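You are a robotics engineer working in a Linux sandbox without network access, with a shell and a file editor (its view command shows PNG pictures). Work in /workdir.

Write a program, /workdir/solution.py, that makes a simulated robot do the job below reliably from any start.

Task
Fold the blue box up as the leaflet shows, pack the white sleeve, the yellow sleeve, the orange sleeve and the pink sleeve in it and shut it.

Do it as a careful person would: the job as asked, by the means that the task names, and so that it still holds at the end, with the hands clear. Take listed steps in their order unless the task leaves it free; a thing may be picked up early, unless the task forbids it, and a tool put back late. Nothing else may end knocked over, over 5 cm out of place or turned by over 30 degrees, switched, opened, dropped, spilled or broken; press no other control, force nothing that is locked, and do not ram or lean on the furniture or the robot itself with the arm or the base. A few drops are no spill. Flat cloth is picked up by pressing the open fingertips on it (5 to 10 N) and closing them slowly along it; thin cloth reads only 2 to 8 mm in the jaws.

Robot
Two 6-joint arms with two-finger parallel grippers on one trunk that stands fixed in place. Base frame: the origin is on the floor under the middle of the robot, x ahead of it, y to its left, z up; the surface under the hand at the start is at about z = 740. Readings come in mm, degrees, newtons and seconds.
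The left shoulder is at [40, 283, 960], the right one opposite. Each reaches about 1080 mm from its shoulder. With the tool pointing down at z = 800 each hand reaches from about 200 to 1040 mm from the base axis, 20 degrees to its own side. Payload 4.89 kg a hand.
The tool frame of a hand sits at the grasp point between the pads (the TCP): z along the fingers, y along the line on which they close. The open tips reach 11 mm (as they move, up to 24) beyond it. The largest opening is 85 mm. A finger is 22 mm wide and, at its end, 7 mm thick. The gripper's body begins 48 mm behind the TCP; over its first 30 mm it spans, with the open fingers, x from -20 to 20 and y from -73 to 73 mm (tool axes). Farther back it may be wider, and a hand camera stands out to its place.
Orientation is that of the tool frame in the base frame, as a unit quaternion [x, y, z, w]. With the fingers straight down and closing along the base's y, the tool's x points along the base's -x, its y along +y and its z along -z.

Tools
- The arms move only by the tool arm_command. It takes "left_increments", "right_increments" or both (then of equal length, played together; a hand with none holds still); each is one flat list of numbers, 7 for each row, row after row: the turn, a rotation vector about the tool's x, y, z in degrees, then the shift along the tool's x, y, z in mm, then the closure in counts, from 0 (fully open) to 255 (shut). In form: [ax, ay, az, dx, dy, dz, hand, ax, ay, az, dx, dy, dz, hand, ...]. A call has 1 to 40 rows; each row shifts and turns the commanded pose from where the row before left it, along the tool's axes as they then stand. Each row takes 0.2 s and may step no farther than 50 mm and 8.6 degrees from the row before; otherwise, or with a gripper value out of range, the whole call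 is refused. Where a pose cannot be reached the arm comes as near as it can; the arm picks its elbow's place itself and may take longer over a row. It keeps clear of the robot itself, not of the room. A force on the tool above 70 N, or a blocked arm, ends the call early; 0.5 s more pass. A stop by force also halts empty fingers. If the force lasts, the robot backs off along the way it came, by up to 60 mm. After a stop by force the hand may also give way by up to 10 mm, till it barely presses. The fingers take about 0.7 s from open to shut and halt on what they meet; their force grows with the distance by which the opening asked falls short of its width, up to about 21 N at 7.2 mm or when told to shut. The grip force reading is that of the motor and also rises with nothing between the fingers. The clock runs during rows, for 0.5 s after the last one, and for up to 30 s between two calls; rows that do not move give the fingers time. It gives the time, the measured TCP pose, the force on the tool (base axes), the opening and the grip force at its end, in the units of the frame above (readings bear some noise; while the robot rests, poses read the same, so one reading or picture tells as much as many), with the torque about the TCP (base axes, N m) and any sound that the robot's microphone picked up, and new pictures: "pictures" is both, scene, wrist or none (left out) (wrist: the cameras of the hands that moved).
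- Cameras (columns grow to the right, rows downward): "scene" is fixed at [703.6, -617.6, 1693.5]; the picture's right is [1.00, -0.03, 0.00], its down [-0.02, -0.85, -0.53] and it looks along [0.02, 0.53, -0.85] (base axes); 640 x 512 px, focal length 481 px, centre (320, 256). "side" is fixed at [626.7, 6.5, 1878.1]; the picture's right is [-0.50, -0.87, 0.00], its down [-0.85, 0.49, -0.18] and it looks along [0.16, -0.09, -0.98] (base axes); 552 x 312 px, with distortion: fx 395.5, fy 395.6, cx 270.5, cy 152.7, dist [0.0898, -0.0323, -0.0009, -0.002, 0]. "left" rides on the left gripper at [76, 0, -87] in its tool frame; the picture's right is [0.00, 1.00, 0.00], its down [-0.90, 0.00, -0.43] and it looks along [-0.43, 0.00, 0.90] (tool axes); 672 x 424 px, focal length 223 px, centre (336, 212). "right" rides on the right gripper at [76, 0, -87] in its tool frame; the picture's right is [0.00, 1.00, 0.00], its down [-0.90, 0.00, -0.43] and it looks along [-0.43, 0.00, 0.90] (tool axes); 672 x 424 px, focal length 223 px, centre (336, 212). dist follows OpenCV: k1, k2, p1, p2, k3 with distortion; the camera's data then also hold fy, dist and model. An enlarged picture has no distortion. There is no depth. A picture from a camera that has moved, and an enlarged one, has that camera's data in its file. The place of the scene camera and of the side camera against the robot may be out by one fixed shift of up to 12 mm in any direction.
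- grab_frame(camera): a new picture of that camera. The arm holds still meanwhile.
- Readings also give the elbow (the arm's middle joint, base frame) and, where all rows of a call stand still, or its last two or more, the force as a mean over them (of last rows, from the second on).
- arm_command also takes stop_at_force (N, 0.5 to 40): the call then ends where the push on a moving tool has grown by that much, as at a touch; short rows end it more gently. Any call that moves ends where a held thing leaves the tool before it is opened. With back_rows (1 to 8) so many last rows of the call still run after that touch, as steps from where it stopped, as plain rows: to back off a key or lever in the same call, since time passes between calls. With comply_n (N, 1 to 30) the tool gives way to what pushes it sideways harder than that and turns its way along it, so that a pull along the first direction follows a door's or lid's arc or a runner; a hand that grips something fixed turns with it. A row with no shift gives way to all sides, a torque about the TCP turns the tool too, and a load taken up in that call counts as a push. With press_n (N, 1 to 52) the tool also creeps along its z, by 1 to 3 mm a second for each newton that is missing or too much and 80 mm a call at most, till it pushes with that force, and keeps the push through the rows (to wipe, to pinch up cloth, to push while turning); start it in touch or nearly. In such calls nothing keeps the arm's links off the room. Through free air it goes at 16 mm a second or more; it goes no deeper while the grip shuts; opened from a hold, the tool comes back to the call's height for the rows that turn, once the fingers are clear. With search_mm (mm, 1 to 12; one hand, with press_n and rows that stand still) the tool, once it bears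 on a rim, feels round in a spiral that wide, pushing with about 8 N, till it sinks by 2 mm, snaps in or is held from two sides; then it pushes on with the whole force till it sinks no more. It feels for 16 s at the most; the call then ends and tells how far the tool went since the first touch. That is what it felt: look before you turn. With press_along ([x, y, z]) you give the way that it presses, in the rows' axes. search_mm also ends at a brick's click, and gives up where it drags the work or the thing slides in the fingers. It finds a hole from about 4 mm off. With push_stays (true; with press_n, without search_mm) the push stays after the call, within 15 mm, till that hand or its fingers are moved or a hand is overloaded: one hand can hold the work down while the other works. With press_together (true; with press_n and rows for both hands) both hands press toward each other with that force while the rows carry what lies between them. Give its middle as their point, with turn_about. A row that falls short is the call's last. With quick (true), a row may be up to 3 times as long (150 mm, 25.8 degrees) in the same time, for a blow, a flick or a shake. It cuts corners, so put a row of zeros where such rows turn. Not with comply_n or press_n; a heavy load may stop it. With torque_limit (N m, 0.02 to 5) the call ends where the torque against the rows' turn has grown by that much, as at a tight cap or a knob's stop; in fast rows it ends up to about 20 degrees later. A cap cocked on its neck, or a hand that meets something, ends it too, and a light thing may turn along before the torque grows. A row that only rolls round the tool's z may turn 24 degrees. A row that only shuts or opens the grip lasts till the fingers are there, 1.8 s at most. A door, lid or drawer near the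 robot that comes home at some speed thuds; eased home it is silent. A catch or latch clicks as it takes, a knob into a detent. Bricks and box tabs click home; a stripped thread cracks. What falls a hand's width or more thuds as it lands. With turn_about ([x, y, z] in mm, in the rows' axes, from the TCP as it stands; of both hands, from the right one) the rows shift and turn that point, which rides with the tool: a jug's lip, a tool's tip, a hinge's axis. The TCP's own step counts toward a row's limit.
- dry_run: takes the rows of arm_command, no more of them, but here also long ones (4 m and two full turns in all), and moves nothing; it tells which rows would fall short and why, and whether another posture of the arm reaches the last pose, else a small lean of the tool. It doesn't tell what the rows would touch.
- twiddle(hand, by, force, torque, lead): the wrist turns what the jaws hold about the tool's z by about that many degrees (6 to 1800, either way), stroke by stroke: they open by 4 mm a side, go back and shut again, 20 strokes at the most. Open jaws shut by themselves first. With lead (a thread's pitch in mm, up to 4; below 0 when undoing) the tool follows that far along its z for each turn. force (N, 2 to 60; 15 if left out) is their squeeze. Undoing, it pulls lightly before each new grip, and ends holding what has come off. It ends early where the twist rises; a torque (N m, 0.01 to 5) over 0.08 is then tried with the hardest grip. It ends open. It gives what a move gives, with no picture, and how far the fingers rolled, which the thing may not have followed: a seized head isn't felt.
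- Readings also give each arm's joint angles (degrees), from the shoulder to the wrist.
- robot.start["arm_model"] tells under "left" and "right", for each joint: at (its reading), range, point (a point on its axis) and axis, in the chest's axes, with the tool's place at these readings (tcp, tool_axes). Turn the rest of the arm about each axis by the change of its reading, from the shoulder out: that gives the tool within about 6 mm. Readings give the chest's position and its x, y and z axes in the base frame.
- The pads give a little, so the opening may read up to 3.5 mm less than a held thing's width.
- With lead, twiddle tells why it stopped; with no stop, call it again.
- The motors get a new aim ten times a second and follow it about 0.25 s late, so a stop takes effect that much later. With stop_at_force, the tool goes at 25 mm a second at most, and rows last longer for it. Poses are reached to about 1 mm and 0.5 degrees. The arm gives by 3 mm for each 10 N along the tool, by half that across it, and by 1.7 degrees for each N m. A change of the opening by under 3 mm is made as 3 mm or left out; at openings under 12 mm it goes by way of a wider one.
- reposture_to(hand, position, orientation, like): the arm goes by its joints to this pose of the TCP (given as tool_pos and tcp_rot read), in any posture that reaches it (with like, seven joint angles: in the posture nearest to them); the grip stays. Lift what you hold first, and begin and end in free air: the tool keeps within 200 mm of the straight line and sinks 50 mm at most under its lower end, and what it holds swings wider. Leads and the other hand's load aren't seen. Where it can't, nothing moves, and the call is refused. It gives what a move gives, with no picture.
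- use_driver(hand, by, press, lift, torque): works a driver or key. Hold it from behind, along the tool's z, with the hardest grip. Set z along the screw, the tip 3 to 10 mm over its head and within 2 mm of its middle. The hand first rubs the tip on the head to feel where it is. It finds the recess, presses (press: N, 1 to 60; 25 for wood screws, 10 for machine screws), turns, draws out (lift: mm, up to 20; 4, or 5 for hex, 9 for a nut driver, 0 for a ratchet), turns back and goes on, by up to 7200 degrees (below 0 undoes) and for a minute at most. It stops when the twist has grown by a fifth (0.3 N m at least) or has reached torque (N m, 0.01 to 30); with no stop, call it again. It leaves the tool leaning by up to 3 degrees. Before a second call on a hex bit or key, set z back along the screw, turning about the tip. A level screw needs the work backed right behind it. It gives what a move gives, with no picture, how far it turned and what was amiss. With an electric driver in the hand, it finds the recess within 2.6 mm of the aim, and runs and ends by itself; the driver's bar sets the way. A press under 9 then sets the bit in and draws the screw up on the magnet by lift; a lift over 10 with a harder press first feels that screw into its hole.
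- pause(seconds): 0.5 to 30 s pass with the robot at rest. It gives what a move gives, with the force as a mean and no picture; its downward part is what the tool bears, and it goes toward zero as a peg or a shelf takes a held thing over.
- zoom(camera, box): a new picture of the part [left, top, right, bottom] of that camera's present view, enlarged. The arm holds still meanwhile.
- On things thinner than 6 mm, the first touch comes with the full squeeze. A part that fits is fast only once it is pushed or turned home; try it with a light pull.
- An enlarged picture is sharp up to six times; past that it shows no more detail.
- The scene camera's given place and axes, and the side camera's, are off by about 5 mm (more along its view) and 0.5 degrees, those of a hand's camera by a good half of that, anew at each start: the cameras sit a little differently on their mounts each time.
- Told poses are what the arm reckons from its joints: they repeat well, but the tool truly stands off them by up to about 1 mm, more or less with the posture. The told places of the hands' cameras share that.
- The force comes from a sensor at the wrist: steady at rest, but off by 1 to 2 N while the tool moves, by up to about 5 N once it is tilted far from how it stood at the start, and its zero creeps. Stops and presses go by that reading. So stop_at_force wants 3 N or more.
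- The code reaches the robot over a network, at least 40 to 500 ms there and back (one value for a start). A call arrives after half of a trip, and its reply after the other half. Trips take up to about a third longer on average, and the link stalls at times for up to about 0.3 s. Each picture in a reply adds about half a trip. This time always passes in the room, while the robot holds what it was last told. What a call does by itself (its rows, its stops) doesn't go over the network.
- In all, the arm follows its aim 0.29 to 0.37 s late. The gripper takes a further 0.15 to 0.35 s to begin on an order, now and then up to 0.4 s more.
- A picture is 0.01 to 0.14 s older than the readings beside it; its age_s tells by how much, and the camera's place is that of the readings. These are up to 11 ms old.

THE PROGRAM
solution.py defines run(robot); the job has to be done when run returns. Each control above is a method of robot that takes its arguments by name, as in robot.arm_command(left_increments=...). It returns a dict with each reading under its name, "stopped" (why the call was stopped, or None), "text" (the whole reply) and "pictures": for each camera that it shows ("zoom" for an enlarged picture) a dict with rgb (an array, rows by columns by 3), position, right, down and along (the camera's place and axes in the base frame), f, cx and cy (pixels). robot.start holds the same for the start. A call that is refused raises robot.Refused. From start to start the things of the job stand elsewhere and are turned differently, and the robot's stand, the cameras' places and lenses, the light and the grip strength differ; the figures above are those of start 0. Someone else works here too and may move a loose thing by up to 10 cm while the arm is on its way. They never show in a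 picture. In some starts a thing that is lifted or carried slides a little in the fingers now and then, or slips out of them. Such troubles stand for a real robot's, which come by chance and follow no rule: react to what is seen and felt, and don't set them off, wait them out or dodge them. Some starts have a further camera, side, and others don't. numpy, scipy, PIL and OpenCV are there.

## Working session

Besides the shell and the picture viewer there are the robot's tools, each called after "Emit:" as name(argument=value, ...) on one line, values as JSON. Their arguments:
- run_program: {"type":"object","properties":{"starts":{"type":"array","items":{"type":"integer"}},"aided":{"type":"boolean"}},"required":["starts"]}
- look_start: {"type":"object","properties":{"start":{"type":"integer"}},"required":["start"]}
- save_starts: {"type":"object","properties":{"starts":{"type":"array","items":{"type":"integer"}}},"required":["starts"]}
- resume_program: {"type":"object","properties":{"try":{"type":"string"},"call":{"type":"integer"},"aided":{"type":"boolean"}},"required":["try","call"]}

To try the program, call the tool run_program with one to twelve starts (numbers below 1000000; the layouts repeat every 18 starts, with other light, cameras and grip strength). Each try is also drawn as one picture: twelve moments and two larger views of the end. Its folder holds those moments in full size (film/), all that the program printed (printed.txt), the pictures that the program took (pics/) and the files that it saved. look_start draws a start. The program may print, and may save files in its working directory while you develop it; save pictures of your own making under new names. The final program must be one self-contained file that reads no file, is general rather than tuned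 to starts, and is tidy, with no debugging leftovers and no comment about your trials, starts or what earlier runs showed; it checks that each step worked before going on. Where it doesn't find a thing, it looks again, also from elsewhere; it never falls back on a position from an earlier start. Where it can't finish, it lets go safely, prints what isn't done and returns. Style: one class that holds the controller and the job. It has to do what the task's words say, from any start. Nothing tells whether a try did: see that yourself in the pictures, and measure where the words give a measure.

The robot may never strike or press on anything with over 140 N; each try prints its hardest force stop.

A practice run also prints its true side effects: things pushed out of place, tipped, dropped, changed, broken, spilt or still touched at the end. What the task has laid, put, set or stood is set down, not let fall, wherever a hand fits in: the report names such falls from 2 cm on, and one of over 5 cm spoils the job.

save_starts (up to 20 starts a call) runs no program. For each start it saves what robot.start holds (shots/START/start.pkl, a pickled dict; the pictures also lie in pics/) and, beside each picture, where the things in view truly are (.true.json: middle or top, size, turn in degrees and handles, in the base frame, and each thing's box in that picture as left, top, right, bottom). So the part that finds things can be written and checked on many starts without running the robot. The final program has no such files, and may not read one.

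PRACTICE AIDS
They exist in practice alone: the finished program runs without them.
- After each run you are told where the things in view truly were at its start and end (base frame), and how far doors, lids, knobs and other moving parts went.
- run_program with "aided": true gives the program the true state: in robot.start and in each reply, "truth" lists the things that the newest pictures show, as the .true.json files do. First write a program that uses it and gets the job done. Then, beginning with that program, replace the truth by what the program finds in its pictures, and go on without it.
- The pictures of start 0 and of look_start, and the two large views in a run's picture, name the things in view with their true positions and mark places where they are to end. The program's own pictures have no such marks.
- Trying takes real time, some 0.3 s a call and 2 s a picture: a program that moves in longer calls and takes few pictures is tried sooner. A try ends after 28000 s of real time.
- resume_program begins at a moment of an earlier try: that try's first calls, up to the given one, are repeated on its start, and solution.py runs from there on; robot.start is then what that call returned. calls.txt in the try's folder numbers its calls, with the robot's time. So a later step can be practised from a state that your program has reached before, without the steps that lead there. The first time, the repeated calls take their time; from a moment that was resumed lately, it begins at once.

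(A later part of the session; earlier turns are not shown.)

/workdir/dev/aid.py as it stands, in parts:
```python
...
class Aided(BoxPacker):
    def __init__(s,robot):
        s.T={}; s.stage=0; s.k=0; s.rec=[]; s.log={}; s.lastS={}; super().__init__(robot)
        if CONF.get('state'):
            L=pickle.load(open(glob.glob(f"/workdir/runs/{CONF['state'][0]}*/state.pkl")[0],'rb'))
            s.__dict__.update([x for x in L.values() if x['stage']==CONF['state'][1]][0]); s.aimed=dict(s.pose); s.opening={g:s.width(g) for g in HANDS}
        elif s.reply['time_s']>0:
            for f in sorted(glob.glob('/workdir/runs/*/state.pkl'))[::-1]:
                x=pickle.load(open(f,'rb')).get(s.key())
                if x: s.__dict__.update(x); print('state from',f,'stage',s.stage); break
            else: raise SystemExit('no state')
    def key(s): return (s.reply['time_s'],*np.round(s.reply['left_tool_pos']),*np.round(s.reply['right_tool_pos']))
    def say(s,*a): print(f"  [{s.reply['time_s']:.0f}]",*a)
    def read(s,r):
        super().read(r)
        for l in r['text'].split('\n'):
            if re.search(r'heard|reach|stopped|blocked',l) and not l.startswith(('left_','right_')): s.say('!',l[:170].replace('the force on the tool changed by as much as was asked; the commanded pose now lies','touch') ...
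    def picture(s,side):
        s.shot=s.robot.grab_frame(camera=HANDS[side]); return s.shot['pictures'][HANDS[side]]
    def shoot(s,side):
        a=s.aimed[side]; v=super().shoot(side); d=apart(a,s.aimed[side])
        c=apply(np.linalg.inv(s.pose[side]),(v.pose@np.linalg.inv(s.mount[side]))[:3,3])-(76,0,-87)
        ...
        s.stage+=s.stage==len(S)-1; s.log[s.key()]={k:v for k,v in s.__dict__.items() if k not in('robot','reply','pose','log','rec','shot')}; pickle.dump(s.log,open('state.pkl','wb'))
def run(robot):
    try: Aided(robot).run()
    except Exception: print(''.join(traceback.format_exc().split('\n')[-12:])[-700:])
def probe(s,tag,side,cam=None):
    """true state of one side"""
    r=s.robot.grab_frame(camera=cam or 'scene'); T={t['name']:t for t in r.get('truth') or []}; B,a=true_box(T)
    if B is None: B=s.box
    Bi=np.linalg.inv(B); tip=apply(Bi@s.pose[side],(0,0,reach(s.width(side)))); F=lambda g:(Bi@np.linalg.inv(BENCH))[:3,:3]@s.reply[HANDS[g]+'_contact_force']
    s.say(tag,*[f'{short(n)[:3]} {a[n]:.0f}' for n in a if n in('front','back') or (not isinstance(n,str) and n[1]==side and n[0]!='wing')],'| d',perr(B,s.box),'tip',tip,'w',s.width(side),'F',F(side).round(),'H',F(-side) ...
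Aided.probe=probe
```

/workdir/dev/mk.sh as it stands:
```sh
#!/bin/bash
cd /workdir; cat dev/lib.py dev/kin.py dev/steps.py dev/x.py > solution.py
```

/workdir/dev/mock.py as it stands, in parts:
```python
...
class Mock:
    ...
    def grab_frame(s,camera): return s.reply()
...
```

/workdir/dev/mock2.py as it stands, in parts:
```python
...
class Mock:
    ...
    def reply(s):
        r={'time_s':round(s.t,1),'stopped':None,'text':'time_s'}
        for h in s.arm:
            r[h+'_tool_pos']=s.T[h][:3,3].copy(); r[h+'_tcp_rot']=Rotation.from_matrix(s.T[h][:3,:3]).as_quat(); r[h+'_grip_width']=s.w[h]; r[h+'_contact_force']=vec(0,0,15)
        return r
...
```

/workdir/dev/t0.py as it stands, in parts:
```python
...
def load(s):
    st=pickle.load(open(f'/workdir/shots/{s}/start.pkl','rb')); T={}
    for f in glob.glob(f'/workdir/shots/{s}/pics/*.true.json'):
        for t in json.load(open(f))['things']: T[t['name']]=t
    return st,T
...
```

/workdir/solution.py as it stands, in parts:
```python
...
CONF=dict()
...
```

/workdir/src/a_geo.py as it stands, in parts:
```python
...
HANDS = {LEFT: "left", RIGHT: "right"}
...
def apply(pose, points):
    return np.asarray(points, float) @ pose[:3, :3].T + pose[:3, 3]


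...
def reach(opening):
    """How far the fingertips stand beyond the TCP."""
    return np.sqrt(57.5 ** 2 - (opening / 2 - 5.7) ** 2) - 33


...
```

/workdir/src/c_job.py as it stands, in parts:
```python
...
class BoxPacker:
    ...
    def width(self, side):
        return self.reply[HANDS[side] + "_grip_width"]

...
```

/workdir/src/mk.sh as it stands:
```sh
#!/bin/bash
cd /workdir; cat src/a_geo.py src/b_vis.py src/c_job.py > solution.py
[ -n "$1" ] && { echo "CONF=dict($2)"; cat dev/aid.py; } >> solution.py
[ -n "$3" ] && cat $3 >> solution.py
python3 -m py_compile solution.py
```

View /workdir/dev/v.png

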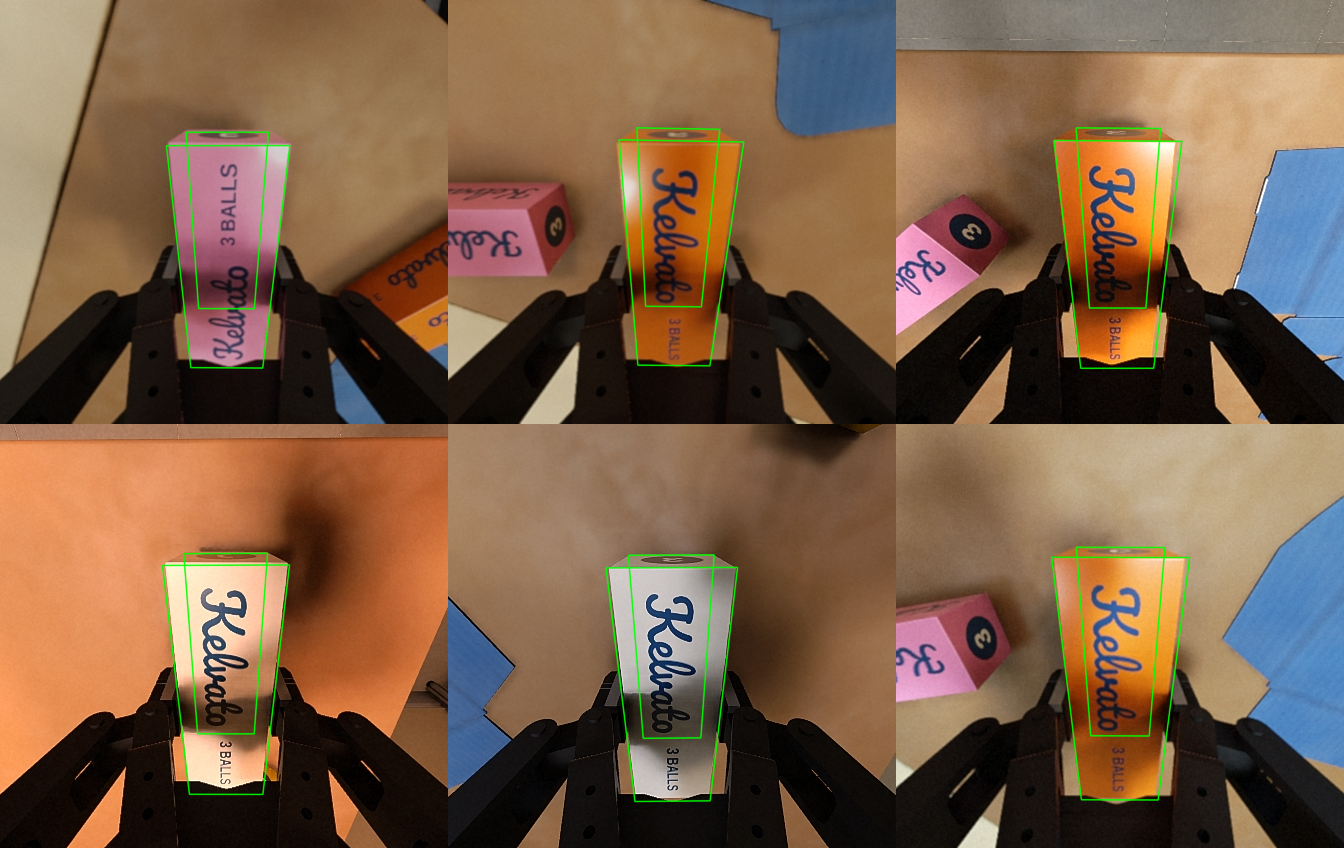

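Emit:
run_program(starts=[14,103,3,0], aided=true)

```text
start 14: the program ran to its end; ended at 412 s after 164 calls; force stops 0; side effects: none; picture: runs/044_start14/film.png
truly, at the start (base frame, mm): blue box middle [587.0, -99.0, 741.0], turned -63.0 degrees; white sleeve middle [670.0, 238.0, 762.0], turned 2.0 degrees; blue box inside top [590.0, -97.0, 742.0], turned -63.0 degrees; yellow sleeve middle [552.0, 376.0, 762.0], turned -15.0 degrees; orange sleeve middle [554.0, -431.0, 762.0], turned -6.0 degrees; pink sleeve middle [580.0, -545.0, 762.0], turned -14.0 degrees; blue box left back ear middle [617.0, 81.0, 741.0], turned to 0.0 degrees (shut 90.0, open 0.0); blue box left lid wing middle [726.0, 116.0, 741.0], turned to 0.0 degrees (shut 90.0, open 0.0); blue box left inner wall middle [491.0, 89.0, 741.0], turned to 0.0 degrees (shut 90.0, open 0.0); blue box left wall top middle [506.0, 60.0, 741.0], turned to 0.0 degrees (shut 90.0, open 0.0); blue box left outer wall middle [521.0, 30.0, 741.0], turned to 0.0 degrees (shut 90.0, open 0.0); blue box back wall middle [684.0, -49.0, 741.0], turned to -0.0 degrees (shut 90.0, open 0.0); blue box lid middle [781.0, -1.0, 741.0], turned to -0.0 degrees (shut 90.0, open 0.0); blue box right inner wall middle [682.0, -287.0, 741.0], turned to 0.0 degrees (shut 90.0, open 0.0); blue box tuck flap middle [875.0, 47.0, 741.0], turned to -0.0 degrees (shut 90.0, open 0.0); blue box right front ear middle [557.0, -279.0, 741.0], turned to -0.0 degrees (shut 90.0, open 0.0)
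truly, at the end (base frame, mm): blue box middle [496.0, -146.0, 741.0], turned -83.0 degrees; white sleeve middle [742.0, 283.0, 762.0], turned 0.0 degrees; blue box inside top [500.0, -145.0, 742.0], turned -83.0 degrees; yellow sleeve middle [552.0, 376.0, 762.0], turned -15.0 degrees; orange sleeve middle [554.0, -431.0, 762.0], turned -6.0 degrees; pink sleeve middle [580.0, -545.0, 762.0], turned -14.0 degrees; blue box tuck flap middle [617.0, -132.0, 982.0], turned to -0.0 degrees (shut 90.0, open 0.0); blue box right lid wing middle [617.0, -261.0, 881.0], turned to 0.5 degrees (shut 90.0, open 0.0); blue box lid middle [602.0, -133.0, 877.0], turned to 7.3 degrees (shut 90.0, open 0.0); blue box right front ear middle [461.0, -265.0, 776.0], turned to 84.6 degrees (shut 90.0, open 0.0); blue box right back ear middle [561.0, -254.0, 779.0], turned to 84.0 degrees (shut 90.0, open 0.0); blue box left lid wing middle [587.0, -5.0, 881.0], turned to 0.3 degrees (shut 90.0, open 0.0); blue box front wall middle [413.0, -156.0, 771.0], turned to 79.6 degrees (shut 90.0, open 0.0); blue box left inner wall middle [474.0, 42.0, 787.0], turned to 1.2 degrees (shut 90.0, open 0.0); blue box right outer wall middle [513.0, -289.0, 741.0], turned to 0.1 degrees (shut 90.0, open 0.0); blue box right wall top middle [517.0, -322.0, 741.0], turned to 0.6 degrees (shut 90.0, open 0.0)
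truly, parts that move: blue box left back ear turns from 90 (shut) to 0 (open) degrees: 0 at the start, -6.9 to 159.8 on the way, 85.8 at the end; blue box left lid wing turns from 90 (shut) to 0 (open) degrees: 0 at the start, 0 to 0.3 on the way, 0.3 at the end; blue box left inner wall turns from 90 (shut) to 0 (open) degrees: 0 at the start, -1 to 8.8 on the way, 1.2 at the end; blue box left wall top turns from 90 (shut) to 0 (open) degrees: 0 at the start, -0.3 to 93.2 on the way, 49.5 at the end; blue box left outer wall turns from 90 (shut) to 0 (open) degrees: 0 at the start, -0.2 to 90.3 on the way, 13.3 at the end; blue box back wall turns from 90 (shut) to 0 (open) degrees: -0 at the start, -0 to 87.4 on the way, 74.4 at the end; blue box lid turns from 90 (shut) to 0 (open) degrees: -0 at the start, -0.4 to 22.7 on the way, 7.3 at the end; blue box right inner wall turns from 90 (shut) to 0 (open) degrees: 0 at the start, 0 to 0 on the way, -0 at the end
0 find the blank and the sleeves 0.0
  [9] resync [1.2 0.1] [0.4 0.8 0.7]
  [13] sleeves w [-0.9  0.3  0. ] y [ 0.4 -0.4  0.6] o [-0.5  1.  -0.4] p [-1.2  1.  -0.4]
  [13] box [ 99. 587.  27.] err [-1.  -0.2  0.3] 
  [13] table [-499.2  429.3  699.   949.3] mounts [ 0.1  0.3 -0.  -0.4 -0.6  1.1] [-0.1  0.1 -0.1 -0.6 -4.1  2.7]
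1 set sleeves out of the way 12.7
  [41] resync [1.3 0.2] [-0.2  0.2  0.4]
2 bring the blank to the table's edge 41.1
  [46] box [ 99. 587.  27.] err [-0.7  0.1  0. ] 
  [64] ! stopped in row 3 (left hand): the held thing left the tool; the commanded pose is now the measured one
  [70] box [ 15. 474.   1.] err [-0.7 -0.5  0. ] 
3 start the back crease 70.2
  [112] resync [1.4 0.3] [-1.  -0.8 -0.2]
  [112] box [ 17. 476.   2.] err [-0.8 -0.2 -0.2] back 16-1 
4 raise the back wall 112.4
  [126] ! stopped in row 3 (left hand): the held thing left the tool; the commanded pose is now the measured one
  [162] resync [1.5 0.3] [0.5 0.4 0.3]
  [162] resync [1.6 0.2] [-0.9 -0.3  0. ]
  [162] box [ 17. 476.   2.] err [-0.9 -0.6  0.1] back ?75 
5 raise the front wall 161.5
  [194] box [ 16. 478.   3.] err [-0.4 -0.1 -0.1] front 79+1 
6 fold the right ears in 194.2
  [197] box [ 16. 478.   3.] err [-0.8 -0.2 -0.1] 
  [225] resync [1.3 0.1] [-0.9 -0.7 -0.3]
  [225] box [ 16. 478.   3.] err [-0.8 -0.4 -0.1] feR 85+2 beR 84+2 
7 fold the left ears in 224.6
  [226] ! stopped in row 3 (left hand): the held thing left the tool; the commanded pose is now the measured one
  [247] box [ 16. 478.   3.] err [-0.9 -0.2 -0.1] 
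  [274] box [ 16. 479.   3.] err [-0.6 -0.2  0.1] feL 86+0 beL 86+0 
8 raise the left wall 274.0
  [277] box [ 16. 479.   3.] err [-0.6 -0.3  0.1] 
  [302] resync [1.8 0.3] [0.6 0.4 0.5]
  [302] box [ 16. 479.   3.] err [-1.5 -0.4  0.1] outL ?37 topL ?50 
9 roll the left wall in 302.1
  [304] ! stopped in row 3 (right hand): the held thing left the tool; the commanded pose is now the measured one
  [344] box [ 17. 480.   4.] err [-0.6  0.1  0.1] outL ?35 
Could not roll the left wall in: the inner wall does not close on the outer one.
Could not roll the left wall in: the fingers do not feel the card.
Could not roll the left wall in: the fingers do not feel the card.

start 103: the program ran to its end; ended at 461 s after 189 calls; force stops 0; side effects: none; picture: runs/044_start103/film.png
truly, at the start (base frame, mm): blue box middle [654.0, -51.0, 741.0], turned -90.0 degrees; white sleeve middle [690.0, 271.0, 762.0], turned -16.0 degrees; blue box inside top [658.0, -51.0, 742.0], turned -90.0 degrees; yellow sleeve middle [832.0, 389.0, 762.0], turned -39.0 degrees; orange sleeve middle [627.0, -344.0, 762.0], turned -8.0 degrees; pink sleeve middle [670.0, -542.0, 762.0], turned -53.0 degrees; blue box left inner wall middle [653.0, 159.0, 741.0], turned to 0.0 degrees (shut 90.0, open 0.0); blue box left wall top middle [653.0, 126.0, 741.0], turned to 0.0 degrees (shut 90.0, open 0.0); blue box left front ear middle [545.0, 95.0, 741.0], turned to -0.0 degrees (shut 90.0, open 0.0); blue box left outer wall middle [653.0, 93.0, 741.0], turned to 0.0 degrees (shut 90.0, open 0.0); blue box right inner wall middle [655.0, -262.0, 741.0], turned to 0.0 degrees (shut 90.0, open 0.0); blue box right wall top middle [655.0, -229.0, 741.0], turned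 to 0.0 degrees (shut 90.0, open 0.0); blue box left back ear middle [761.0, 96.0, 741.0], turned to 0.0 degrees (shut 90.0, open 0.0); blue box right outer wall middle [655.0, -196.0, 741.0], turned to 0.0 degrees (shut 90.0, open 0.0); blue box right back ear middle [763.0, -197.0, 741.0], turned to 0.0 degrees (shut 90.0, open 0.0); blue box front wall middle [545.0, -52.0, 741.0], turned to 0.0 degrees (shut 90.0, open 0.0)
truly, at the end (base frame, mm): blue box middle [597.0, -128.0, 741.0], turned -83.0 degrees; white sleeve middle [650.0, 397.0, 762.0], turned 0.0 degrees; blue box inside top [601.0, -127.0, 742.0], turned -83.0 degrees; yellow sleeve middle [832.0, 389.0, 762.0], turned -39.0 degrees; orange sleeve middle [633.0, -397.0, 762.0], turned 0.0 degrees; pink sleeve middle [670.0, -542.0, 762.0], turned -53.0 degrees; blue box tuck flap middle [719.0, -112.0, 981.0], turned to -0.0 degrees (shut 90.0, open 0.0); blue box right lid wing middle [720.0, -242.0, 881.0], turned to 0.1 degrees (shut 90.0, open 0.0); blue box lid middle [703.0, -114.0, 877.0], turned to 7.1 degrees (shut 90.0, open 0.0); blue box right front ear middle [563.0, -247.0, 776.0], turned to 84.2 degrees (shut 90.0, open 0.0); blue box left lid wing middle [688.0, 14.0, 881.0], turned to -0.2 degrees (shut 90.0, open 0.0); blue box right back ear middle [663.0, -235.0, 779.0], turned to 84.5 degrees (shut 90.0, open 0.0); blue box front wall middle [513.0, -138.0, 771.0], turned to 79.6 degrees (shut 90.0, open 0.0); blue box left inner wall middle [573.0, 59.0, 787.0], turned to 1.4 degrees (shut 90.0, open 0.0); blue box right outer wall middle [615.0, -271.0, 741.0], turned to 0.2 degrees (shut 90.0, open 0.0); blue box right wall top middle [619.0, -304.0, 741.0], turned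 to 0.6 degrees (shut 90.0, open 0.0)
truly, parts that move: blue box left inner wall turns from 90 (shut) to 0 (open) degrees: 0 at the start, -0.8 to 8 on the way, 1.4 at the end; blue box left wall top turns from 90 (shut) to 0 (open) degrees: 0 at the start, -0.3 to 95.4 on the way, 50.4 at the end; blue box left front ear turns from 90 (shut) to 0 (open) degrees: -0 at the start, -9.7 to 158.7 on the way, 85.5 at the end; blue box left outer wall turns from 90 (shut) to 0 (open) degrees: 0 at the start, -0.2 to 90.5 on the way, 13.3 at the end; blue box right inner wall turns from 90 (shut) to 0 (open) degrees: 0 at the start, -0.1 to 0 on the way, -0.1 at the end; blue box right wall top turns from 90 (shut) to 0 (open) degrees: 0 at the start, 0 to 1.2 on the way, 0.6 at the end; blue box left back ear turns from 90 (shut) to 0 (open) degrees: 0 at the start, -6.5 to 160.3 on the way, 86.5 at the end; blue box right outer wall turns from 90 (shut) to 0 (open) degrees: 0 at the start, -0.1 to 0.4 on the way, 0.2 at the end
0 find the blank and the sleeves 0.0
  [15] resync [0. 0.] [ 1.6 -0.5 -0.4]
  [15] sleeves w [-0.5 -0.3  0.4] y [-0.3 -0.3  0.4] o [0.  0.1 0.4] p [ 0.2  0.4 -0.4]
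  [15] box [ 51. 654.   0.] err [ 0.2 -0.5 -0. ] 
  [15] table [-699.   528.9  650.4 1048.9] mounts [ 0.  -0.1  0.1 -1.1  0.6 -2.4] [-0.4  0.3 -0.2  1.8 -1.1 -1.6]
1 set sleeves out of the way 14.6
2 bring the blank to the table's edge 69.2
  [75] box [ 51. 654.   0.] err [ 0.1 -0.5 -0. ] 
  [97] box [  6. 575.  -1.] err [ 0.3 -0.8  0. ] 
  [112] ! stopped in row 3 (left hand): the held thing left the tool; the commanded pose is now the measured one
  [118] box [  1. 571.  -0.] err [ 0.4 -0.8  0.2] 
3 start the back crease 118.1
  [162] resync [1.3 0.4] [ 0.9 -0.1 -0.6]
  [162] box [  3. 573.   1.] err [ 0.5 -0.2 -0.1] back 17-3 
4 raise the back wall 162.0
  [176] ! stopped in row 3 (left hand): the held thing left the tool; the commanded pose is now the measured one
  [212] resync [1.7 0.3] [ 0.3 -0.4  0.7]
  [212] resync [1.6 0.4] [ 1.1 -0.3 -0.3]
  [212] box [  2. 572.   1.] err [ 0.1  0.  -0.1] back ?77 
5 raise the front wall 212.2
  [246] resync [1.2 0.2] [ 1.   0.  -0.7]
  [246] box [  2. 577.   3.] err [ 1.4 -0.   0.1] front 79+1 
6 fold the right ears in 246.1
  [250] box [  2. 577.   3.] err [1.3 0.1 0.1] 
  [278] box [  2. 576.   3.] err [1.1 0.2 0.1] feR 85+2 beR 85+1 
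7 fold the left ears in 277.7
  [299] box [  2. 577.   3.] err [-0.9  0.5  0.4] 
  [327] box [  2. 577.   3.] err [-0.3  0.1  0.4] feL 86+1 beL 87-1 
8 raise the left wall 327.3
  [331] box [  2. 577.   3.] err [-0.4  0.2  0.4] 
  [357] resync [1.6 0.4] [ 0.4 -0.1  0.5]
  [357] box [  2. 577.   3.] err [-0.4  0.8  0.7] outL ?37 topL ?49 
9 roll the left wall in 357.1
  [359] ! stopped in row 3 (right hand): the held thing left the tool; the commanded pose is now the measured one
  [390] box [  3. 579.   4.] err [ 1.6 -0.1  0.6] outL ?34 
  [400] ! stopped in row 15 (right hand): the held thing left the tool; the commanded pose is now the measured one
Could not roll the left wall in: the inner wall does not close on the outer one.
Could not roll the left wall in: the fingers do not feel the card.
Could not roll the left wall in: the fingers do not feel the card.

start 3: the program ran to its end; ended at 538 s after 243 calls; force stops 1, the hardest at 70 N; side effects: none; picture: runs/044_start3/film.png
truly, at the start (base frame, mm): blue box middle [682.0, -28.0, 741.0], turned -140.0 degrees; white sleeve middle [601.0, 242.0, 762.0], turned 55.0 degrees; blue box inside top [685.0, -31.0, 742.0], turned -140.0 degrees; yellow sleeve middle [661.0, 439.0, 762.0], turned 72.0 degrees; orange sleeve middle [590.0, -322.0, 762.0], turned -10.0 degrees; pink sleeve middle [627.0, -528.0, 762.0], turned -110.0 degrees; blue box right back ear middle [639.0, -205.0, 741.0], turned to 0.0 degrees (shut 90.0, open 0.0); blue box right lid wing middle [726.0, -281.0, 741.0], turned to 0.0 degrees (shut 90.0, open 0.0); blue box right inner wall middle [521.0, -164.0, 741.0], turned to 0.0 degrees (shut 90.0, open 0.0); blue box right wall top middle [546.0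, -142.0, 741.0], turned to 0.0 degrees (shut 90.0, open 0.0); blue box right outer wall middle [571.0, -121.0, 741.0], turned to 0.0 degrees (shut 90.0, open 0.0); blue box left front ear middle [724.0, 149.0, 741.0], turned to -0.0 degrees (shut 90.0, open 0.0); blue box back wall middle [753.0, -112.0, 741.0], turned to -0.0 degrees (shut 90.0, open 0.0); blue box front wall middle [612.0, 56.0, 741.0], turned to 0.0 degrees (shut 90.0, open 0.0); blue box lid middle [822.0, -195.0, 741.0], turned to 0.0 degrees (shut 90.0, open 0.0); blue box right front ear middle [500.0, -40.0, 741.0], turned to -0.0 degrees (shut 90.0, open 0.0)
truly, at the end (base frame, mm): blue box middle [539.0, 2.0, 741.0], turned -86.0 degrees; white sleeve middle [768.0, 308.0, 762.0], turned -30.0 degrees; blue box inside top [543.0, 2.0, 742.0], turned -86.0 degrees; yellow sleeve middle [661.0, 439.0, 762.0], turned 72.0 degrees; orange sleeve middle [704.0, -403.0, 762.0], turned -30.0 degrees; pink sleeve middle [627.0, -528.0, 762.0], turned -110.0 degrees; blue box tuck flap middle [594.0, 5.0, 984.0], turned to -0.0 degrees (shut 90.0, open 0.0); blue box left lid wing middle [598.0, 135.0, 884.0], turned to 0.1 degrees (shut 90.0, open 0.0); blue box right lid wing middle [615.0, -122.0, 884.0], turned to 0.7 degrees (shut 90.0, open 0.0); blue box left wall top middle [532.0, 113.0, 803.0], turned to 89.2 degrees (shut 90.0, open 0.0); blue box lid middle [607.0, 6.0, 880.0], turned to 6.6 degrees (shut 90.0, open 0.0); blue box left front ear middle [490.0, 110.0, 770.0], turned to 89.7 degrees (shut 90.0, open 0.0); blue box left outer wall middle [532.0, 115.0, 772.0], turned to 89.6 degrees (shut 90.0, open 0.0); blue box left inner wall middle [532.0, 110.0, 773.0], turned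 to 90.2 degrees (shut 90.0, open 0.0); blue box right front ear middle [505.0, -116.0, 770.0], turned to 83.5 degrees (shut 90.0, open 0.0); blue box left back ear middle [574.0, 115.0, 770.0], turned to 89.7 degrees (shut 90.0, open 0.0)
truly, parts that move: blue box right back ear turns from 90 (shut) to 0 (open) degrees: 0 at the start, -6.8 to 156.5 on the way, 82.6 at the end; blue box right lid wing turns from 90 (shut) to 0 (open) degrees: 0 at the start, 0 to 2.7 on the way, 0.7 at the end; blue box right inner wall turns from 90 (shut) to 0 (open) degrees: 0 at the start, -0.1 to 0 on the way, -0.1 at the end; blue box right wall top turns from 90 (shut) to 0 (open) degrees: 0 at the start, 0 to 0.9 on the way, 0.5 at the end; blue box right outer wall turns from 90 (shut) to 0 (open) degrees: 0 at the start, -0.1 to 1.5 on the way, 0 at the end; blue box left front ear turns from 90 (shut) to 0 (open) degrees: -0 at the start, -11.1 to 159.3 on the way, 89.7 at the end; blue box back wall turns from 90 (shut) to 0 (open) degrees: -0 at the start, -0 to 91.2 on the way, 90.8 at the end; blue box front wall turns from 90 (shut) to 0 (open) degrees: 0 at the start, 0 to 143.5 on the way, 91 at the end
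se is now the measured one
  [98] box [ -4. 534.  -5.] err [ 0.3 -0.8  0.1] 
  [110] ! stopped in row 7 (left hand): the force on the tool passed its limit at 70 N (the readings are from after the stop); the commanded pose is now the measured one
Could not bring the blank to the table's edge: a move was stopped: stopped in row 7 (left hand): the force on the tool passed its limit at 70 N (the readings are from after the stop); the commanded pose is now the measured one.
  [124] resync [1.7 0.5] [ 0.2 -0.2  0.6]
  [124] resync [1.9 0.4] [ 1.  -0.  -0.6]
  [124] box [ -2. 528.  -2.] err [ 0.3 -0.7 -0. ] 
  [143] resync [1.3 0.2] [ 1.1  0.1 -0.3]
  [143] box [ -1. 522.   0.] err [ 0.7 -0.8 -0.1] 
3 start the back crease 142.7
  [184] box [  1. 524.   1.] err [ 1.2 -0.5 -0.2] back 16-3 
4 raise the back wall 183.8
  [197] ! stopped in row 3 (left hand): the held thing left the tool; the commanded pose is now the measured one
  [231] resync [1.4 0.4] [ 1.   0.  -0.4]
  [231] box [  0. 523.   0.] err [0.5 0.2 0.1] back ?76 
5 raise the front wall 231.4
  [264] box [ -0. 527.   2.] err [2.1 0.3 0. ] front 79+1 
6 fold the right ears in 263.5
  [266] box [ -0. 527.   2.] err [1.8 0.3 0. ] 
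  [293] box [ -0. 527.   2.] err [ 0.9  0.9 -0.1] feR 84+2 beR 84+2 
7 fold the left ears in 293.3
  [314] box [ -0. 527.   2.] err [-0.3  0.6  0.2] 
  [340] box [ -0. 527.   2.] err [-0.   0.2  0.5] feL 86+1 beL 86+0 
8 raise the left wall 340.4
  [344] box [ -0. 527.   2.] err [-0.   0.3  0.5] 
  [368] box [ -0. 527.   2.] err [-0.5  1.   0.7] outL ?37 topL ?50 
9 roll the left wall in 367.7
  [369] ! stopped in row 3 (right hand): the held thing left the tool; the commanded pose is now the measured one
  [387] resync [1.4 0.2] [0.3 0.  0.6]
  [387] box [ -0. 530.   3.] err [ 1.  -0.5  0.2] outL ?34 
  [403] ! stopped in row 23 (left hand): the held thing left the tool; the commanded pose is now the measured one
  [406] ! stopped in row 3 (left hand): the held thing left the tool; the commanded pose is now the measured one
  [421] ! heard: click, click
10 raise the right wall 423.8
  [440] box [ -1. 537.   4.] err [ 1.7 -1.   0.4] 
Could not raise the right wall: the side wall is not in the fingers.
  [476] resync [1.2 0.2] [ 0.8  0.1 -0.6]
  [476] box [ -1. 538.   4.] err [ 1.7 -0.8  0.4] 
Could not raise the right wall: the side wall is not in the fingers.
  [512] box [ -1. 539.   4.] err [ 1.6 -0.8  0.2] 
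Could not raise the right wall: the side wall is not in the fingers.

start 0: the program ran to its end; ended at 532 s after 196 calls; force stops 0; side effects: none; picture: runs/044_start0/film.png
truly, at the start (base frame, mm): blue box middle [735.0, -145.0, 741.0], turned -31.0 degrees; white sleeve middle [829.0, 371.0, 762.0], turned -168.0 degrees; blue box inside top [737.0, -141.0, 742.0], turned -31.0 degrees; yellow sleeve middle [728.0, 273.0, 762.0], turned 167.0 degrees; orange sleeve middle [809.0, -376.0, 762.0], turned 7.0 degrees; pink sleeve middle [671.0, -410.0, 762.0], turned 61.0 degrees; blue box left front ear middle [553.0, -161.0, 741.0], turned to -0.0 degrees (shut 90.0, open 0.0); blue box front wall middle [678.0, -238.0, 741.0], turned to 0.0 degrees (shut 90.0, open 0.0); blue box left lid wing middle [740.0, 112.0, 741.0], turned to 0.0 degrees (shut 90.0, open 0.0); blue box right front ear middle [804.0, -313.0, 741.0], turned to -0.0 degrees (shut 90.0, open 0.0); blue box left outer wall middle [611.0, -70.0, 741.0], turned to 0.0 degrees (shut 90.0, open 0.0); blue box left back ear middle [665.0, 24.0, 741.0], turned to 0.0 degrees (shut 90.0, open 0.0); blue box left wall top middle [583.0, -53.0, 741.0], turned to 0.0 degrees (shut 90.0, open 0.0); blue box left inner wall middle [554.0, -35.0, 741.0], turned to 0.0 degrees (shut 90.0, open 0.0); blue box right outer wall middle [858.0, -220.0, 741.0], turned to 0.0 degrees (shut 90.0, open 0.0); blue box right wall top middle [886.0, -237.0, 741.0], turned to 0.0 degrees (shut 90.0, open 0.0)
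truly, at the end (base frame, mm): blue box middle [590.0, -111.0, 741.0], turned -84.0 degrees; white sleeve middle [829.0, 370.0, 762.0], turned -168.0 degrees; blue box inside top [594.0, -111.0, 742.0], turned -84.0 degrees; yellow sleeve middle [701.0, 397.0, 784.0], turned 180.0 degrees; orange sleeve middle [836.0, -403.0, 762.0], turned 0.0 degrees; pink sleeve middle [671.0, -411.0, 762.0], turned 61.0 degrees; blue box tuck flap middle [708.0, -98.0, 982.0], turned to -0.0 degrees (shut 90.0, open 0.0); blue box right lid wing middle [708.0, -228.0, 882.0], turned to 0.4 degrees (shut 90.0, open 0.0); blue box lid middle [693.0, -100.0, 878.0], turned to 6.8 degrees (shut 90.0, open 0.0); blue box right front ear middle [554.0, -230.0, 776.0], turned to 85.0 degrees (shut 90.0, open 0.0); blue box left lid wing middle [680.0, 28.0, 882.0], turned to 0.0 degrees (shut 90.0, open 0.0); blue box right back ear middle [653.0, -219.0, 778.0], turned to 85.6 degrees (shut 90.0, open 0.0); blue box left inner wall middle [570.0, 75.0, 791.0], turned to 1.2 degrees (shut 90.0, open 0.0); blue box front wall middle [506.0, -120.0, 771.0], turned to 80.2 degrees (shut 90.0, open 0.0); blue box right outer wall middle [605.0, -255.0, 741.0], turned to 0.2 degrees (shut 90.0, open 0.0); blue box right wall top middle [609.0, -288.0, 741.0], turned to 0.6 degrees (shut 90.0, open 0.0)
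truly, parts that move: blue box left front ear turns from 90 (shut) to 0 (open) degrees: -0 at the start, -10.4 to 157.6 on the way, 85.4 at the end; blue box front wall turns from 90 (shut) to 0 (open) degrees: 0 at the start, 0 to 143.1 on the way, 80.2 at the end; blue box left lid wing turns from 90 (shut) to 0 (open) degrees: 0 at the start, 0 to 0.2 on the way, 0 at the end; blue box right front ear turns from 90 (shut) to 0 (open) degrees: -0 at the start, -10.4 to 156.3 on the way, 85 at the end; blue box left outer wall turns from 90 (shut) to 0 (open) degrees: 0 at the start, -0.3 to 88.9 on the way, 16.1 at the end; blue box left back ear turns from 90 (shut) to 0 (open) degrees: 0 at the start, -6.8 to 160.9 on the way, 87.3 at the end; blue box left wall top turns from 90 (shut) to 0 (open) degrees: 0 at the start, -0.2 to 90.9 on the way, 49.8 at the end; blue box left inner wall turns from 90 (shut) to 0 (open) degrees: 0 at the start, -0.6 to 10.3 on the way, 1.2 at the end
 -1.   0. ] o [ 0.   2.1 -0.4] p [1.7 1.1 0.4]
  [16] box [145. 735.  59.] err [-0.9  1.3  0.1] 
  [16] table [-500.7  530.1  695.2 1050.1] mounts [ 0.1  0.2 -0.3  0.2  1.  -4.8] [-0.   0.2  0.1  0.4 -2.5  6.5]
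1 set sleeves out of the way 16.0
  [40] slide [-3.   3.6] true [-0.7 -0.6] 0 BAD
  [45] ! stopped in row 3 (right hand): touch on the row's line, as far along as the tool got
  [57] refind yellow 2 err [ 2.5 -1.7  0.4] 
  [71] resync [1.3 0.4] [0.2 0.1 0.4]
  [71] slide [-27.   16.8] true [-63.5  -0.5] 1 BAD
  [82] refind yellow 66 err [-7.1  2.  -4.4] BAD
2 bring the blank to the table's edge 81.5
  [88] resync [1.6 0.4] [0.3 0.6 0.5]
  [88] box [145. 735.  59.] err [-0.3  0.9  0.1] 
  [111] ! stopped in row 3 (left hand): the held thing left the tool; the commanded pose is now the measured one
  [118] box [ 37. 588.   8.] err [-0.8 -0.2 -0. ] 
  [135] ! stopped in row 3 (left hand): the held thing left the tool; the commanded pose is now the measured one
  [142] box [  6. 571.   0.] err [-0.8 -0.4  0. ] 
3 start the back crease 142.1
  [190] box [  9. 574.   2.] err [-1.3  0.  -0.2] back 17-2 
4 raise the back wall 190.1
  [205] ! stopped in row 3 (left hand): the held thing left the tool; the commanded pose is now the measured one
  [244] resync [1.3 0.2] [0.5 0.6 0.4]
  [244] box [  8. 573.   2.] err [-0.9  0.3  0.2] back ?77 
5 raise the front wall 243.8
  [280] resync [1.6 0.3] [-1.1 -0.3  0. ]
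  [280] box [  8. 576.   3.] err [-0.8  0.7 -0.2] front 79+1 
6 fold the right ears in 280.5
  [285] box [  8. 576.   3.] err [-0.9  0.4 -0.2] 
  [314] box [  8. 576.   3.] err [-0.9 -0.4  0. ] feR 86+1 beR 86+0 
7 fold the left ears in 314.3
  [317] ! stopped in row 3 (left hand): the held thing left the tool; the commanded pose is now the measured one
  [340] box [  8. 576.   3.] err [-1.5  0.9  0.1] 
  [370] box [  8. 576.   3.] err [-1.3  0.1  0. ] feL 86+1 beL 88-1 
8 raise the left wall 369.8
  [374] box [  8. 576.   3.] err [-1.4  0.   0. ] 
  [402] resync [1.6 0.3] [0.9 0.3 0.5]
  [402] box [  8. 577.   3.] err [-1.8  0.1  0.5] outL ?36 topL ?51 
9 roll the left wall in 402.2
  [405] ! stopped in row 3 (right hand): the held thing left the tool; the commanded pose is now the measured one
  [443] box [  8. 578.   3.] err [-0.1  0.7  0.4] outL ?33 
Could not roll the left wall in: the fingers do not feel the card.
Could not roll the left wall in: the fingers do not feel the card.
Could not roll the left wall in: the fingers do not feel the card.
```

```bash
cd /workdir && grep -n " 9[0-9]\.[0-9] s\| 1[01][0-9]\.[0-9] s" runs/044_start3/calls.txt | cut -d: -f2 | tr '\n' ';'; echo; sed -n 1,16p runs/044_start3/printed.txt | cut -c1-150; grep " 3[0-9][0-9]\.[0-9] s" runs/044_start14/calls.txt | tr '\n' ';'; ls runs/044_start14/film; cat dev/film.py
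```

```text
51 90.3 s arm_command;52 91.5 s arm_command;53 92.5 s arm_command;54 96.4 s arm_command;55 97.5 s pause;56 97.5 s grab_frame;57 97.7 s grab_frame;58 102.3 s arm_command;59 105.6 s arm_command;60 106.9 s arm_command;61 108.0 s arm_command;62 110.2 s arm_command;63 112.1 s arm_command;64 113.4 s arm_command;65 115.3 s arm_command;66 116.7 s arm_command;
0 find the blank and the sleeves 0.0
  [12] sleeves w [ 0.2 -0.   0. ] y [0.4 0.3 0. ] o [-0.  -0.3 -1. ] p [ 0.1 -0.1  0. ]
  [12] box [ 28. 682. -50.] err [-0.   0.4  0.1] 
  [12] table [-550.6  480.   649.6 1000. ] mounts [-0.1  0.1 -0.3 -1.6  2.5 -1.1] [-0.2 -0.1 -0.1  1.7 -1.   4.3]
1 set sleeves out of the way 11.8
  [33] slide [-18.    3.5] true [0.4 0.5] 0 BAD
  [65] resync [1.2 0. ] [ 0.1 -0.3  0.3]
2 bring the blank to the table's edge 65.3
  [72] box [ 28. 682. -50.] err [0.5 0.6 0.2] 
  [92] ! stopped in row 3 (right hand): the held thing left the tool; the commanded pose is now the measured one
  [98] box [ -4. 534.  -5.] err [ 0.3 -0.8  0.1] 
  [110] ! stopped in row 7 (left hand): the force on the tool passed its limit at 70 N (the readings are from after the stop); the commanded pose is n
Could not bring the blank to the table's edge: a move was stopped: stopped in row 7 (left hand): the force on the tool passed its limit at 70 N (the r
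  [124] resync [1.7 0.5] [ 0.2 -0.2  0.6]
  [124] resync [1.9 0.4] [ 1.  -0.  -0.6]
  [124] box [ -2. 528.  -2.] err [ 0.3 -0.7 -0. ] 
128 301.0 s arm_command;129 302.1 s pause;130 302.2 s grab_frame;131 303.8 s arm_command;132 305.2 s arm_command;133 306.4 s pause;134 310.5 s arm_command;135 339.3 s arm_command;136 341.1 s arm_command;137 342.7 s arm_command;138 343.8 s pause;139 343.9 s grab_frame;140 349.1 s arm_command;141 353.6 s arm_command;142 355.8 s arm_command;143 361.1 s arm_command;144 362.5 s arm_command;145 365.1 s arm_command;146 367.1 s arm_command;147 368.5 s arm_command;148 370.3 s arm_command;149 371.6 s arm_command;150 375.0 s arm_command;151 378.8 s arm_command;152 383.3 s arm_command;153 385.1 s arm_command;154 387.1 s arm_command;155 389.1 s arm_command;156 390.5 s arm_command;157 393.2 s arm_command;158 397.0 s arm_command;00_0s.png
01_22s.png
02_45s.png
03_64s.png
04_89s.png
05_107s.png
06_133s.png
07_172s.png
08_223s.png
09_267s.png
10_361s.png
11_412s.png
import sys,glob
from PIL import Image
f=sorted(glob.glob(f'/workdir/runs/{sys.argv[1]}*/film/*.png')); K=eval(sys.argv[2]); box=eval(sys.argv[3]) if len(sys.argv)>3 else (230,100,530,400)
n=min(3,len(K)); W=Image.new('RGB',(450*n,450*((len(K)+2)//3)))
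for i,k in enumerate(K): W.paste(Image.open(f[k]).crop(box).resize((450,450),Image.LANCZOS),((i%3)*450,(i//3)*450))
W.save('/workdir/dev/v.png')
```

View /workdir/runs/044_start14/film.png

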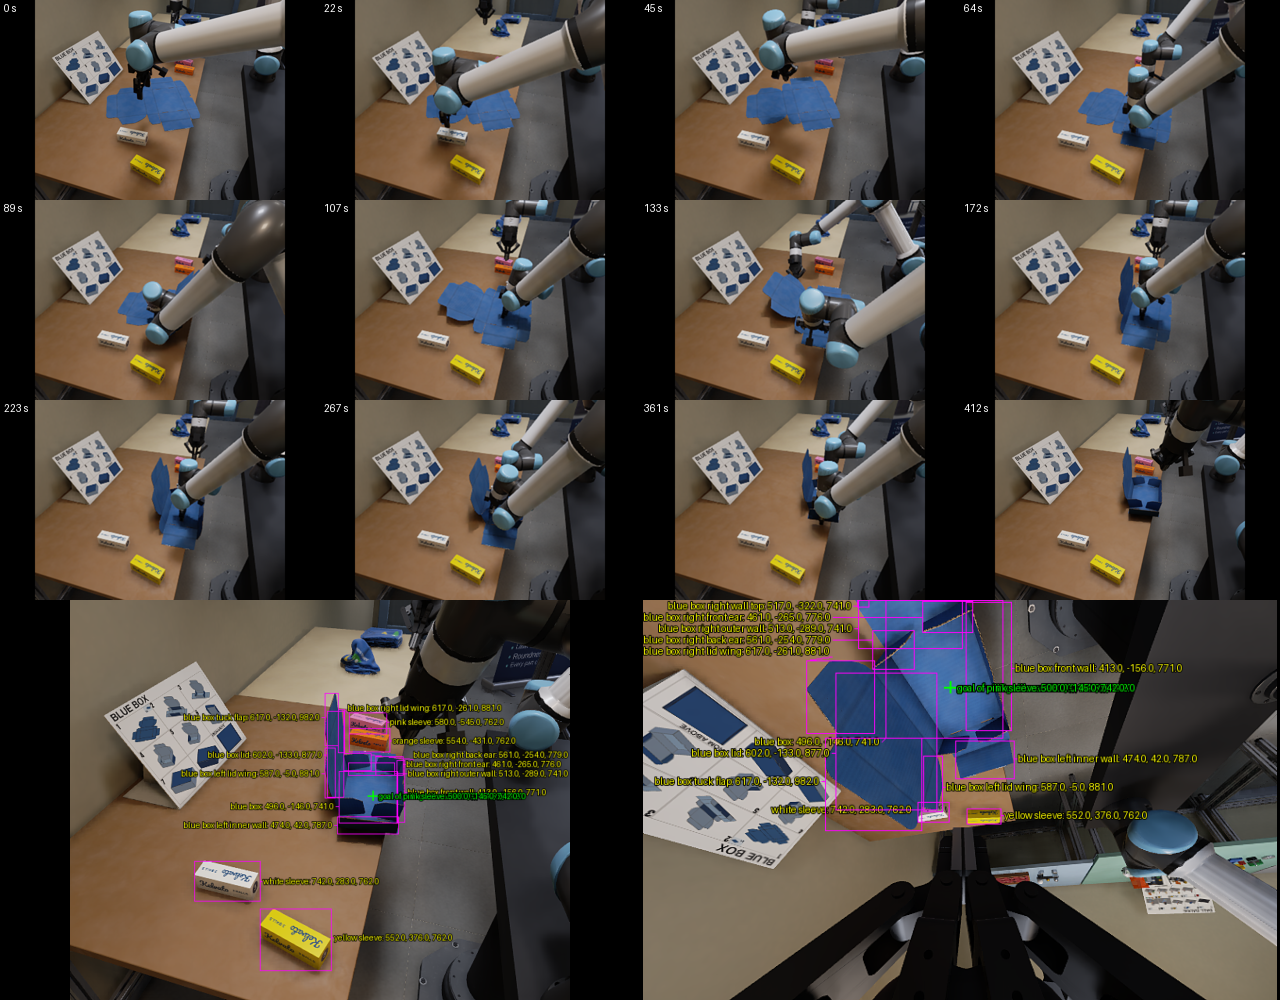

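```bash
cd /workdir && python3 - <<'E'
p='dev/aid.py'; s=open(p).read()
s=s.replace("""    def say(s,*a): print(f"  [{s.reply['time_s']:.0f}]",*a)""","""    def say(s,*a): print(f"  [{s.reply['time_s']:.0f}]",*a)
    def move(s,paths,*a,**k):
        r=super().move(paths,*a,**k)
        if CONF.get('trace'):
            f=sys._getframe(1)
            while f.f_code.co_name in('go','both','grip','move','play','fly'): f=f.f_back
            g=list(paths)[0]; s.probe(f'{f.f_code.co_name[:9]}:{f.f_lineno} {HANDS[g][0]}',CONF['trace'],hand=g)
            if CONF.get('pics'): s.robot.grab_frame(camera=CONF['pics'])
        return r""")
s=s.replace("def probe(s,tag,side,cam=None):","def probe(s,tag,side,cam=None,hand=None):")
s=s.replace("Bi=np.linalg.inv(B); tip=apply(Bi@s.pose[side],(0,0,reach(s.width(side))))","hand=hand or side; Bi=np.linalg.inv(B); tip=apply(Bi@s.pose[hand],(0,0,reach(s.width(hand))))")
s=s.replace("'w',s.width(side),'F',F(side).round(),'H',F(-side).round())","'w',s.width(hand),'F',F(hand).round(),'H',F(-hand).round())")
s=s.replace("""def run(robot):
    try: Aided(robot).run()
    except Exception: print(''.join(traceback.format_exc().split('\\n')[-12:])[-700:])""","""LOG=[]; _print=print
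def print(*a):
    l=' '.join(str(x) for x in a).replace('; the commanded pose is now the measured one','').replace('the held thing left the tool','LEFT'); LOG.append(l)
    with open('log.txt','a') as f: f.write(l+'\\n')
def run(robot):
    try: Aided(robot).run()
    except Exception: print(''.join(traceback.format_exc().split('\\n')[-12:])[-500:])
    _print(LOG[-1][-300:])""")
open(p,'w').write(s)
E
src/mk.sh aid "last=9,once=1,trace=-1,pics='left'"
```

```text
(no output)
```

Emit:
resume_program(try="044_start14", call=129, aided=true)

```text
start 14: the program crashed; ended at 302 s after 0 calls; force stops 0; side effects: dozen box is still touched; picture: runs/045_start14/film.png
truly, at the start (base frame, mm): blue box middle [587.0, -99.0, 741.0], turned -63.0 degrees; white sleeve middle [670.0, 238.0, 762.0], turned 2.0 degrees; blue box inside top [590.0, -97.0, 742.0], turned -63.0 degrees; yellow sleeve middle [552.0, 376.0, 762.0], turned -15.0 degrees; orange sleeve middle [554.0, -431.0, 762.0], turned -6.0 degrees; pink sleeve middle [580.0, -545.0, 762.0], turned -14.0 degrees; blue box left back ear middle [617.0, 81.0, 741.0], turned to 0.0 degrees (shut 90.0, open 0.0); blue box left lid wing middle [726.0, 116.0, 741.0], turned to 0.0 degrees (shut 90.0, open 0.0); blue box left inner wall middle [491.0, 89.0, 741.0], turned to 0.0 degrees (shut 90.0, open 0.0); blue box left wall top middle [506.0, 60.0, 741.0], turned to 0.0 degrees (shut 90.0, open 0.0); blue box left outer wall middle [521.0, 30.0, 741.0], turned to 0.0 degrees (shut 90.0, open 0.0); blue box back wall middle [684.0, -49.0, 741.0], turned to -0.0 degrees (shut 90.0, open 0.0); blue box lid middle [781.0, -1.0, 741.0], turned to -0.0 degrees (shut 90.0, open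 0.0); blue box right inner wall middle [682.0, -287.0, 741.0], turned to 0.0 degrees (shut 90.0, open 0.0); blue box tuck flap middle [875.0, 47.0, 741.0], turned to -0.0 degrees (shut 90.0, open 0.0); blue box right front ear middle [557.0, -279.0, 741.0], turned to -0.0 degrees (shut 90.0, open 0.0)
truly, at the end (base frame, mm): blue box middle [479.0, -16.0, 741.0], turned -87.0 degrees; white sleeve middle [742.0, 283.0, 762.0], turned 0.0 degrees; blue box inside top [483.0, -16.0, 742.0], turned -87.0 degrees; yellow sleeve middle [552.0, 376.0, 762.0], turned -15.0 degrees; orange sleeve middle [554.0, -431.0, 762.0], turned -6.0 degrees; pink sleeve middle [580.0, -545.0, 762.0], turned -14.0 degrees; blue box right back ear middle [544.0, -127.0, 783.0], turned to 84.3 degrees (shut 90.0, open 0.0); blue box right front ear middle [432.0, -133.0, 780.0], turned to 85.0 degrees (shut 90.0, open 0.0); blue box back wall middle [571.0, -11.0, 769.0], turned to 64.4 degrees (shut 90.0, open 0.0); blue box front wall middle [392.0, -21.0, 770.0], turned to 72.9 degrees (shut 90.0, open 0.0); blue box right outer wall middle [487.0, -160.0, 741.0], turned to 0.0 degrees (shut 90.0, open 0.0); blue box right wall top middle [489.0, -194.0, 741.0], turned to 0.7 degrees (shut 90.0, open 0.0); blue box left back ear middle [532.0, 100.0, 783.0], turned to 86.3 degrees (shut 90.0, open 0.0); blue box left front ear middle [420.0, 94.0, 780.0], turned to 86.3 degrees (shut 90.0, open 0.0); blue box right inner wall middle [491.0, -227.0, 741.0], turned to -0.0 degrees (shut 90.0, open 0.0); blue box left inner wall middle [470.0, 149.0, 813.0], turned to 0.2 degrees (shut 90.0, open 0.0)
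truly, parts that move: blue box left back ear turns from 90 (shut) to 0 (open) degrees: 0 at the start, -6.9 to 159.8 on the way, 86.3 at the end; blue box left lid wing turns from 90 (shut) to 0 (open) degrees: 0 at the start, 0 to 0.1 on the way, 0.1 at the end; blue box left inner wall turns from 90 (shut) to 0 (open) degrees: 0 at the start, -1 to 8.5 on the way, 0.2 at the end; blue box left wall top turns from 90 (shut) to 0 (open) degrees: 0 at the start, -0.3 to 93.2 on the way, 48.9 at the end; blue box left outer wall turns from 90 (shut) to 0 (open) degrees: 0 at the start, -0.1 to 90.3 on the way, 36.8 at the end; blue box back wall turns from 90 (shut) to 0 (open) degrees: -0 at the start, -0 to 75.5 on the way, 64.4 at the end; blue box lid turns from 90 (shut) to 0 (open) degrees: -0 at the start, -0.4 to 22.7 on the way, 8.5 at the end; blue box right inner wall turns from 90 (shut) to 0 (open) degrees: 0 at the start, 0 to 0 on the way, -0 at the end
no state
```

```bash
cd /workdir && cat runs/045*/log.txt | cut -c1-200
```

```text
cat: 'runs/045*/log.txt': No such file or directory
```

```bash
cd /workdir && ls runs/044_start14 | grep -v rec_ ; python3 -c "
import pickle
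for k,v in pickle.load(open('runs/044_start14/state.pkl','rb')).items(): print([float(x) for x in k],v['stage'])"; cat runs/045*/printed.txt; ls runs/045*
```

```text
calls.txt
film
film.png
pics
printed.txt
solution.py
state.pkl
[0.0, 632.0, 166.0, 975.0, 642.0, -444.0, 1046.0] 0
[12.7, 700.0, 423.0, 1083.0, 700.0, -424.0, 1083.0] 1
[41.1, 741.0, 283.0, 876.0, 700.0, -424.0, 1083.0] 2
[70.2, 539.0, 171.0, 981.0, 539.0, -171.0, 981.0] 3
[112.4, 474.0, 16.0, 763.0, 516.0, -185.0, 982.0] 4
[161.5, 461.0, 153.0, 980.0, 474.0, -187.0, 980.0] 5
[194.2, 480.0, 30.0, 762.0, 471.0, -187.0, 982.0] 6
[224.6, 480.0, 30.0, 762.0, 476.0, -187.0, 982.0] 7
[274.0, 459.0, 154.0, 982.0, 486.0, -60.0, 762.0] 8
[302.1, 459.0, 153.0, 982.0, 486.0, -60.0, 762.0] 9
[411.9, 406.0, 218.0, 1154.0, 439.0, -257.0, 1154.0] 9
no state
calls.txt
film
film.png
printed.txt
solution.py
```

```bash
cd /workdir && python3 - <<'E'
p='dev/aid.py'; s=open(p).read()
s=s.replace("x=pickle.load(open(f,'rb')).get(s.key())","x=[v for k,v in pickle.load(open(f,'rb')).items() if np.abs(np.subtract(k,s.key())).max()<=2]; x=x and x[0]")
s=s.replace("raise SystemExit('no state')","raise RuntimeError(f'no state {s.key()}')")
open(p,'w').write(s)
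E
src/mk.sh aid "last=9,once=1,trace=-1,pics='left'"
```

```text
(no output)
```

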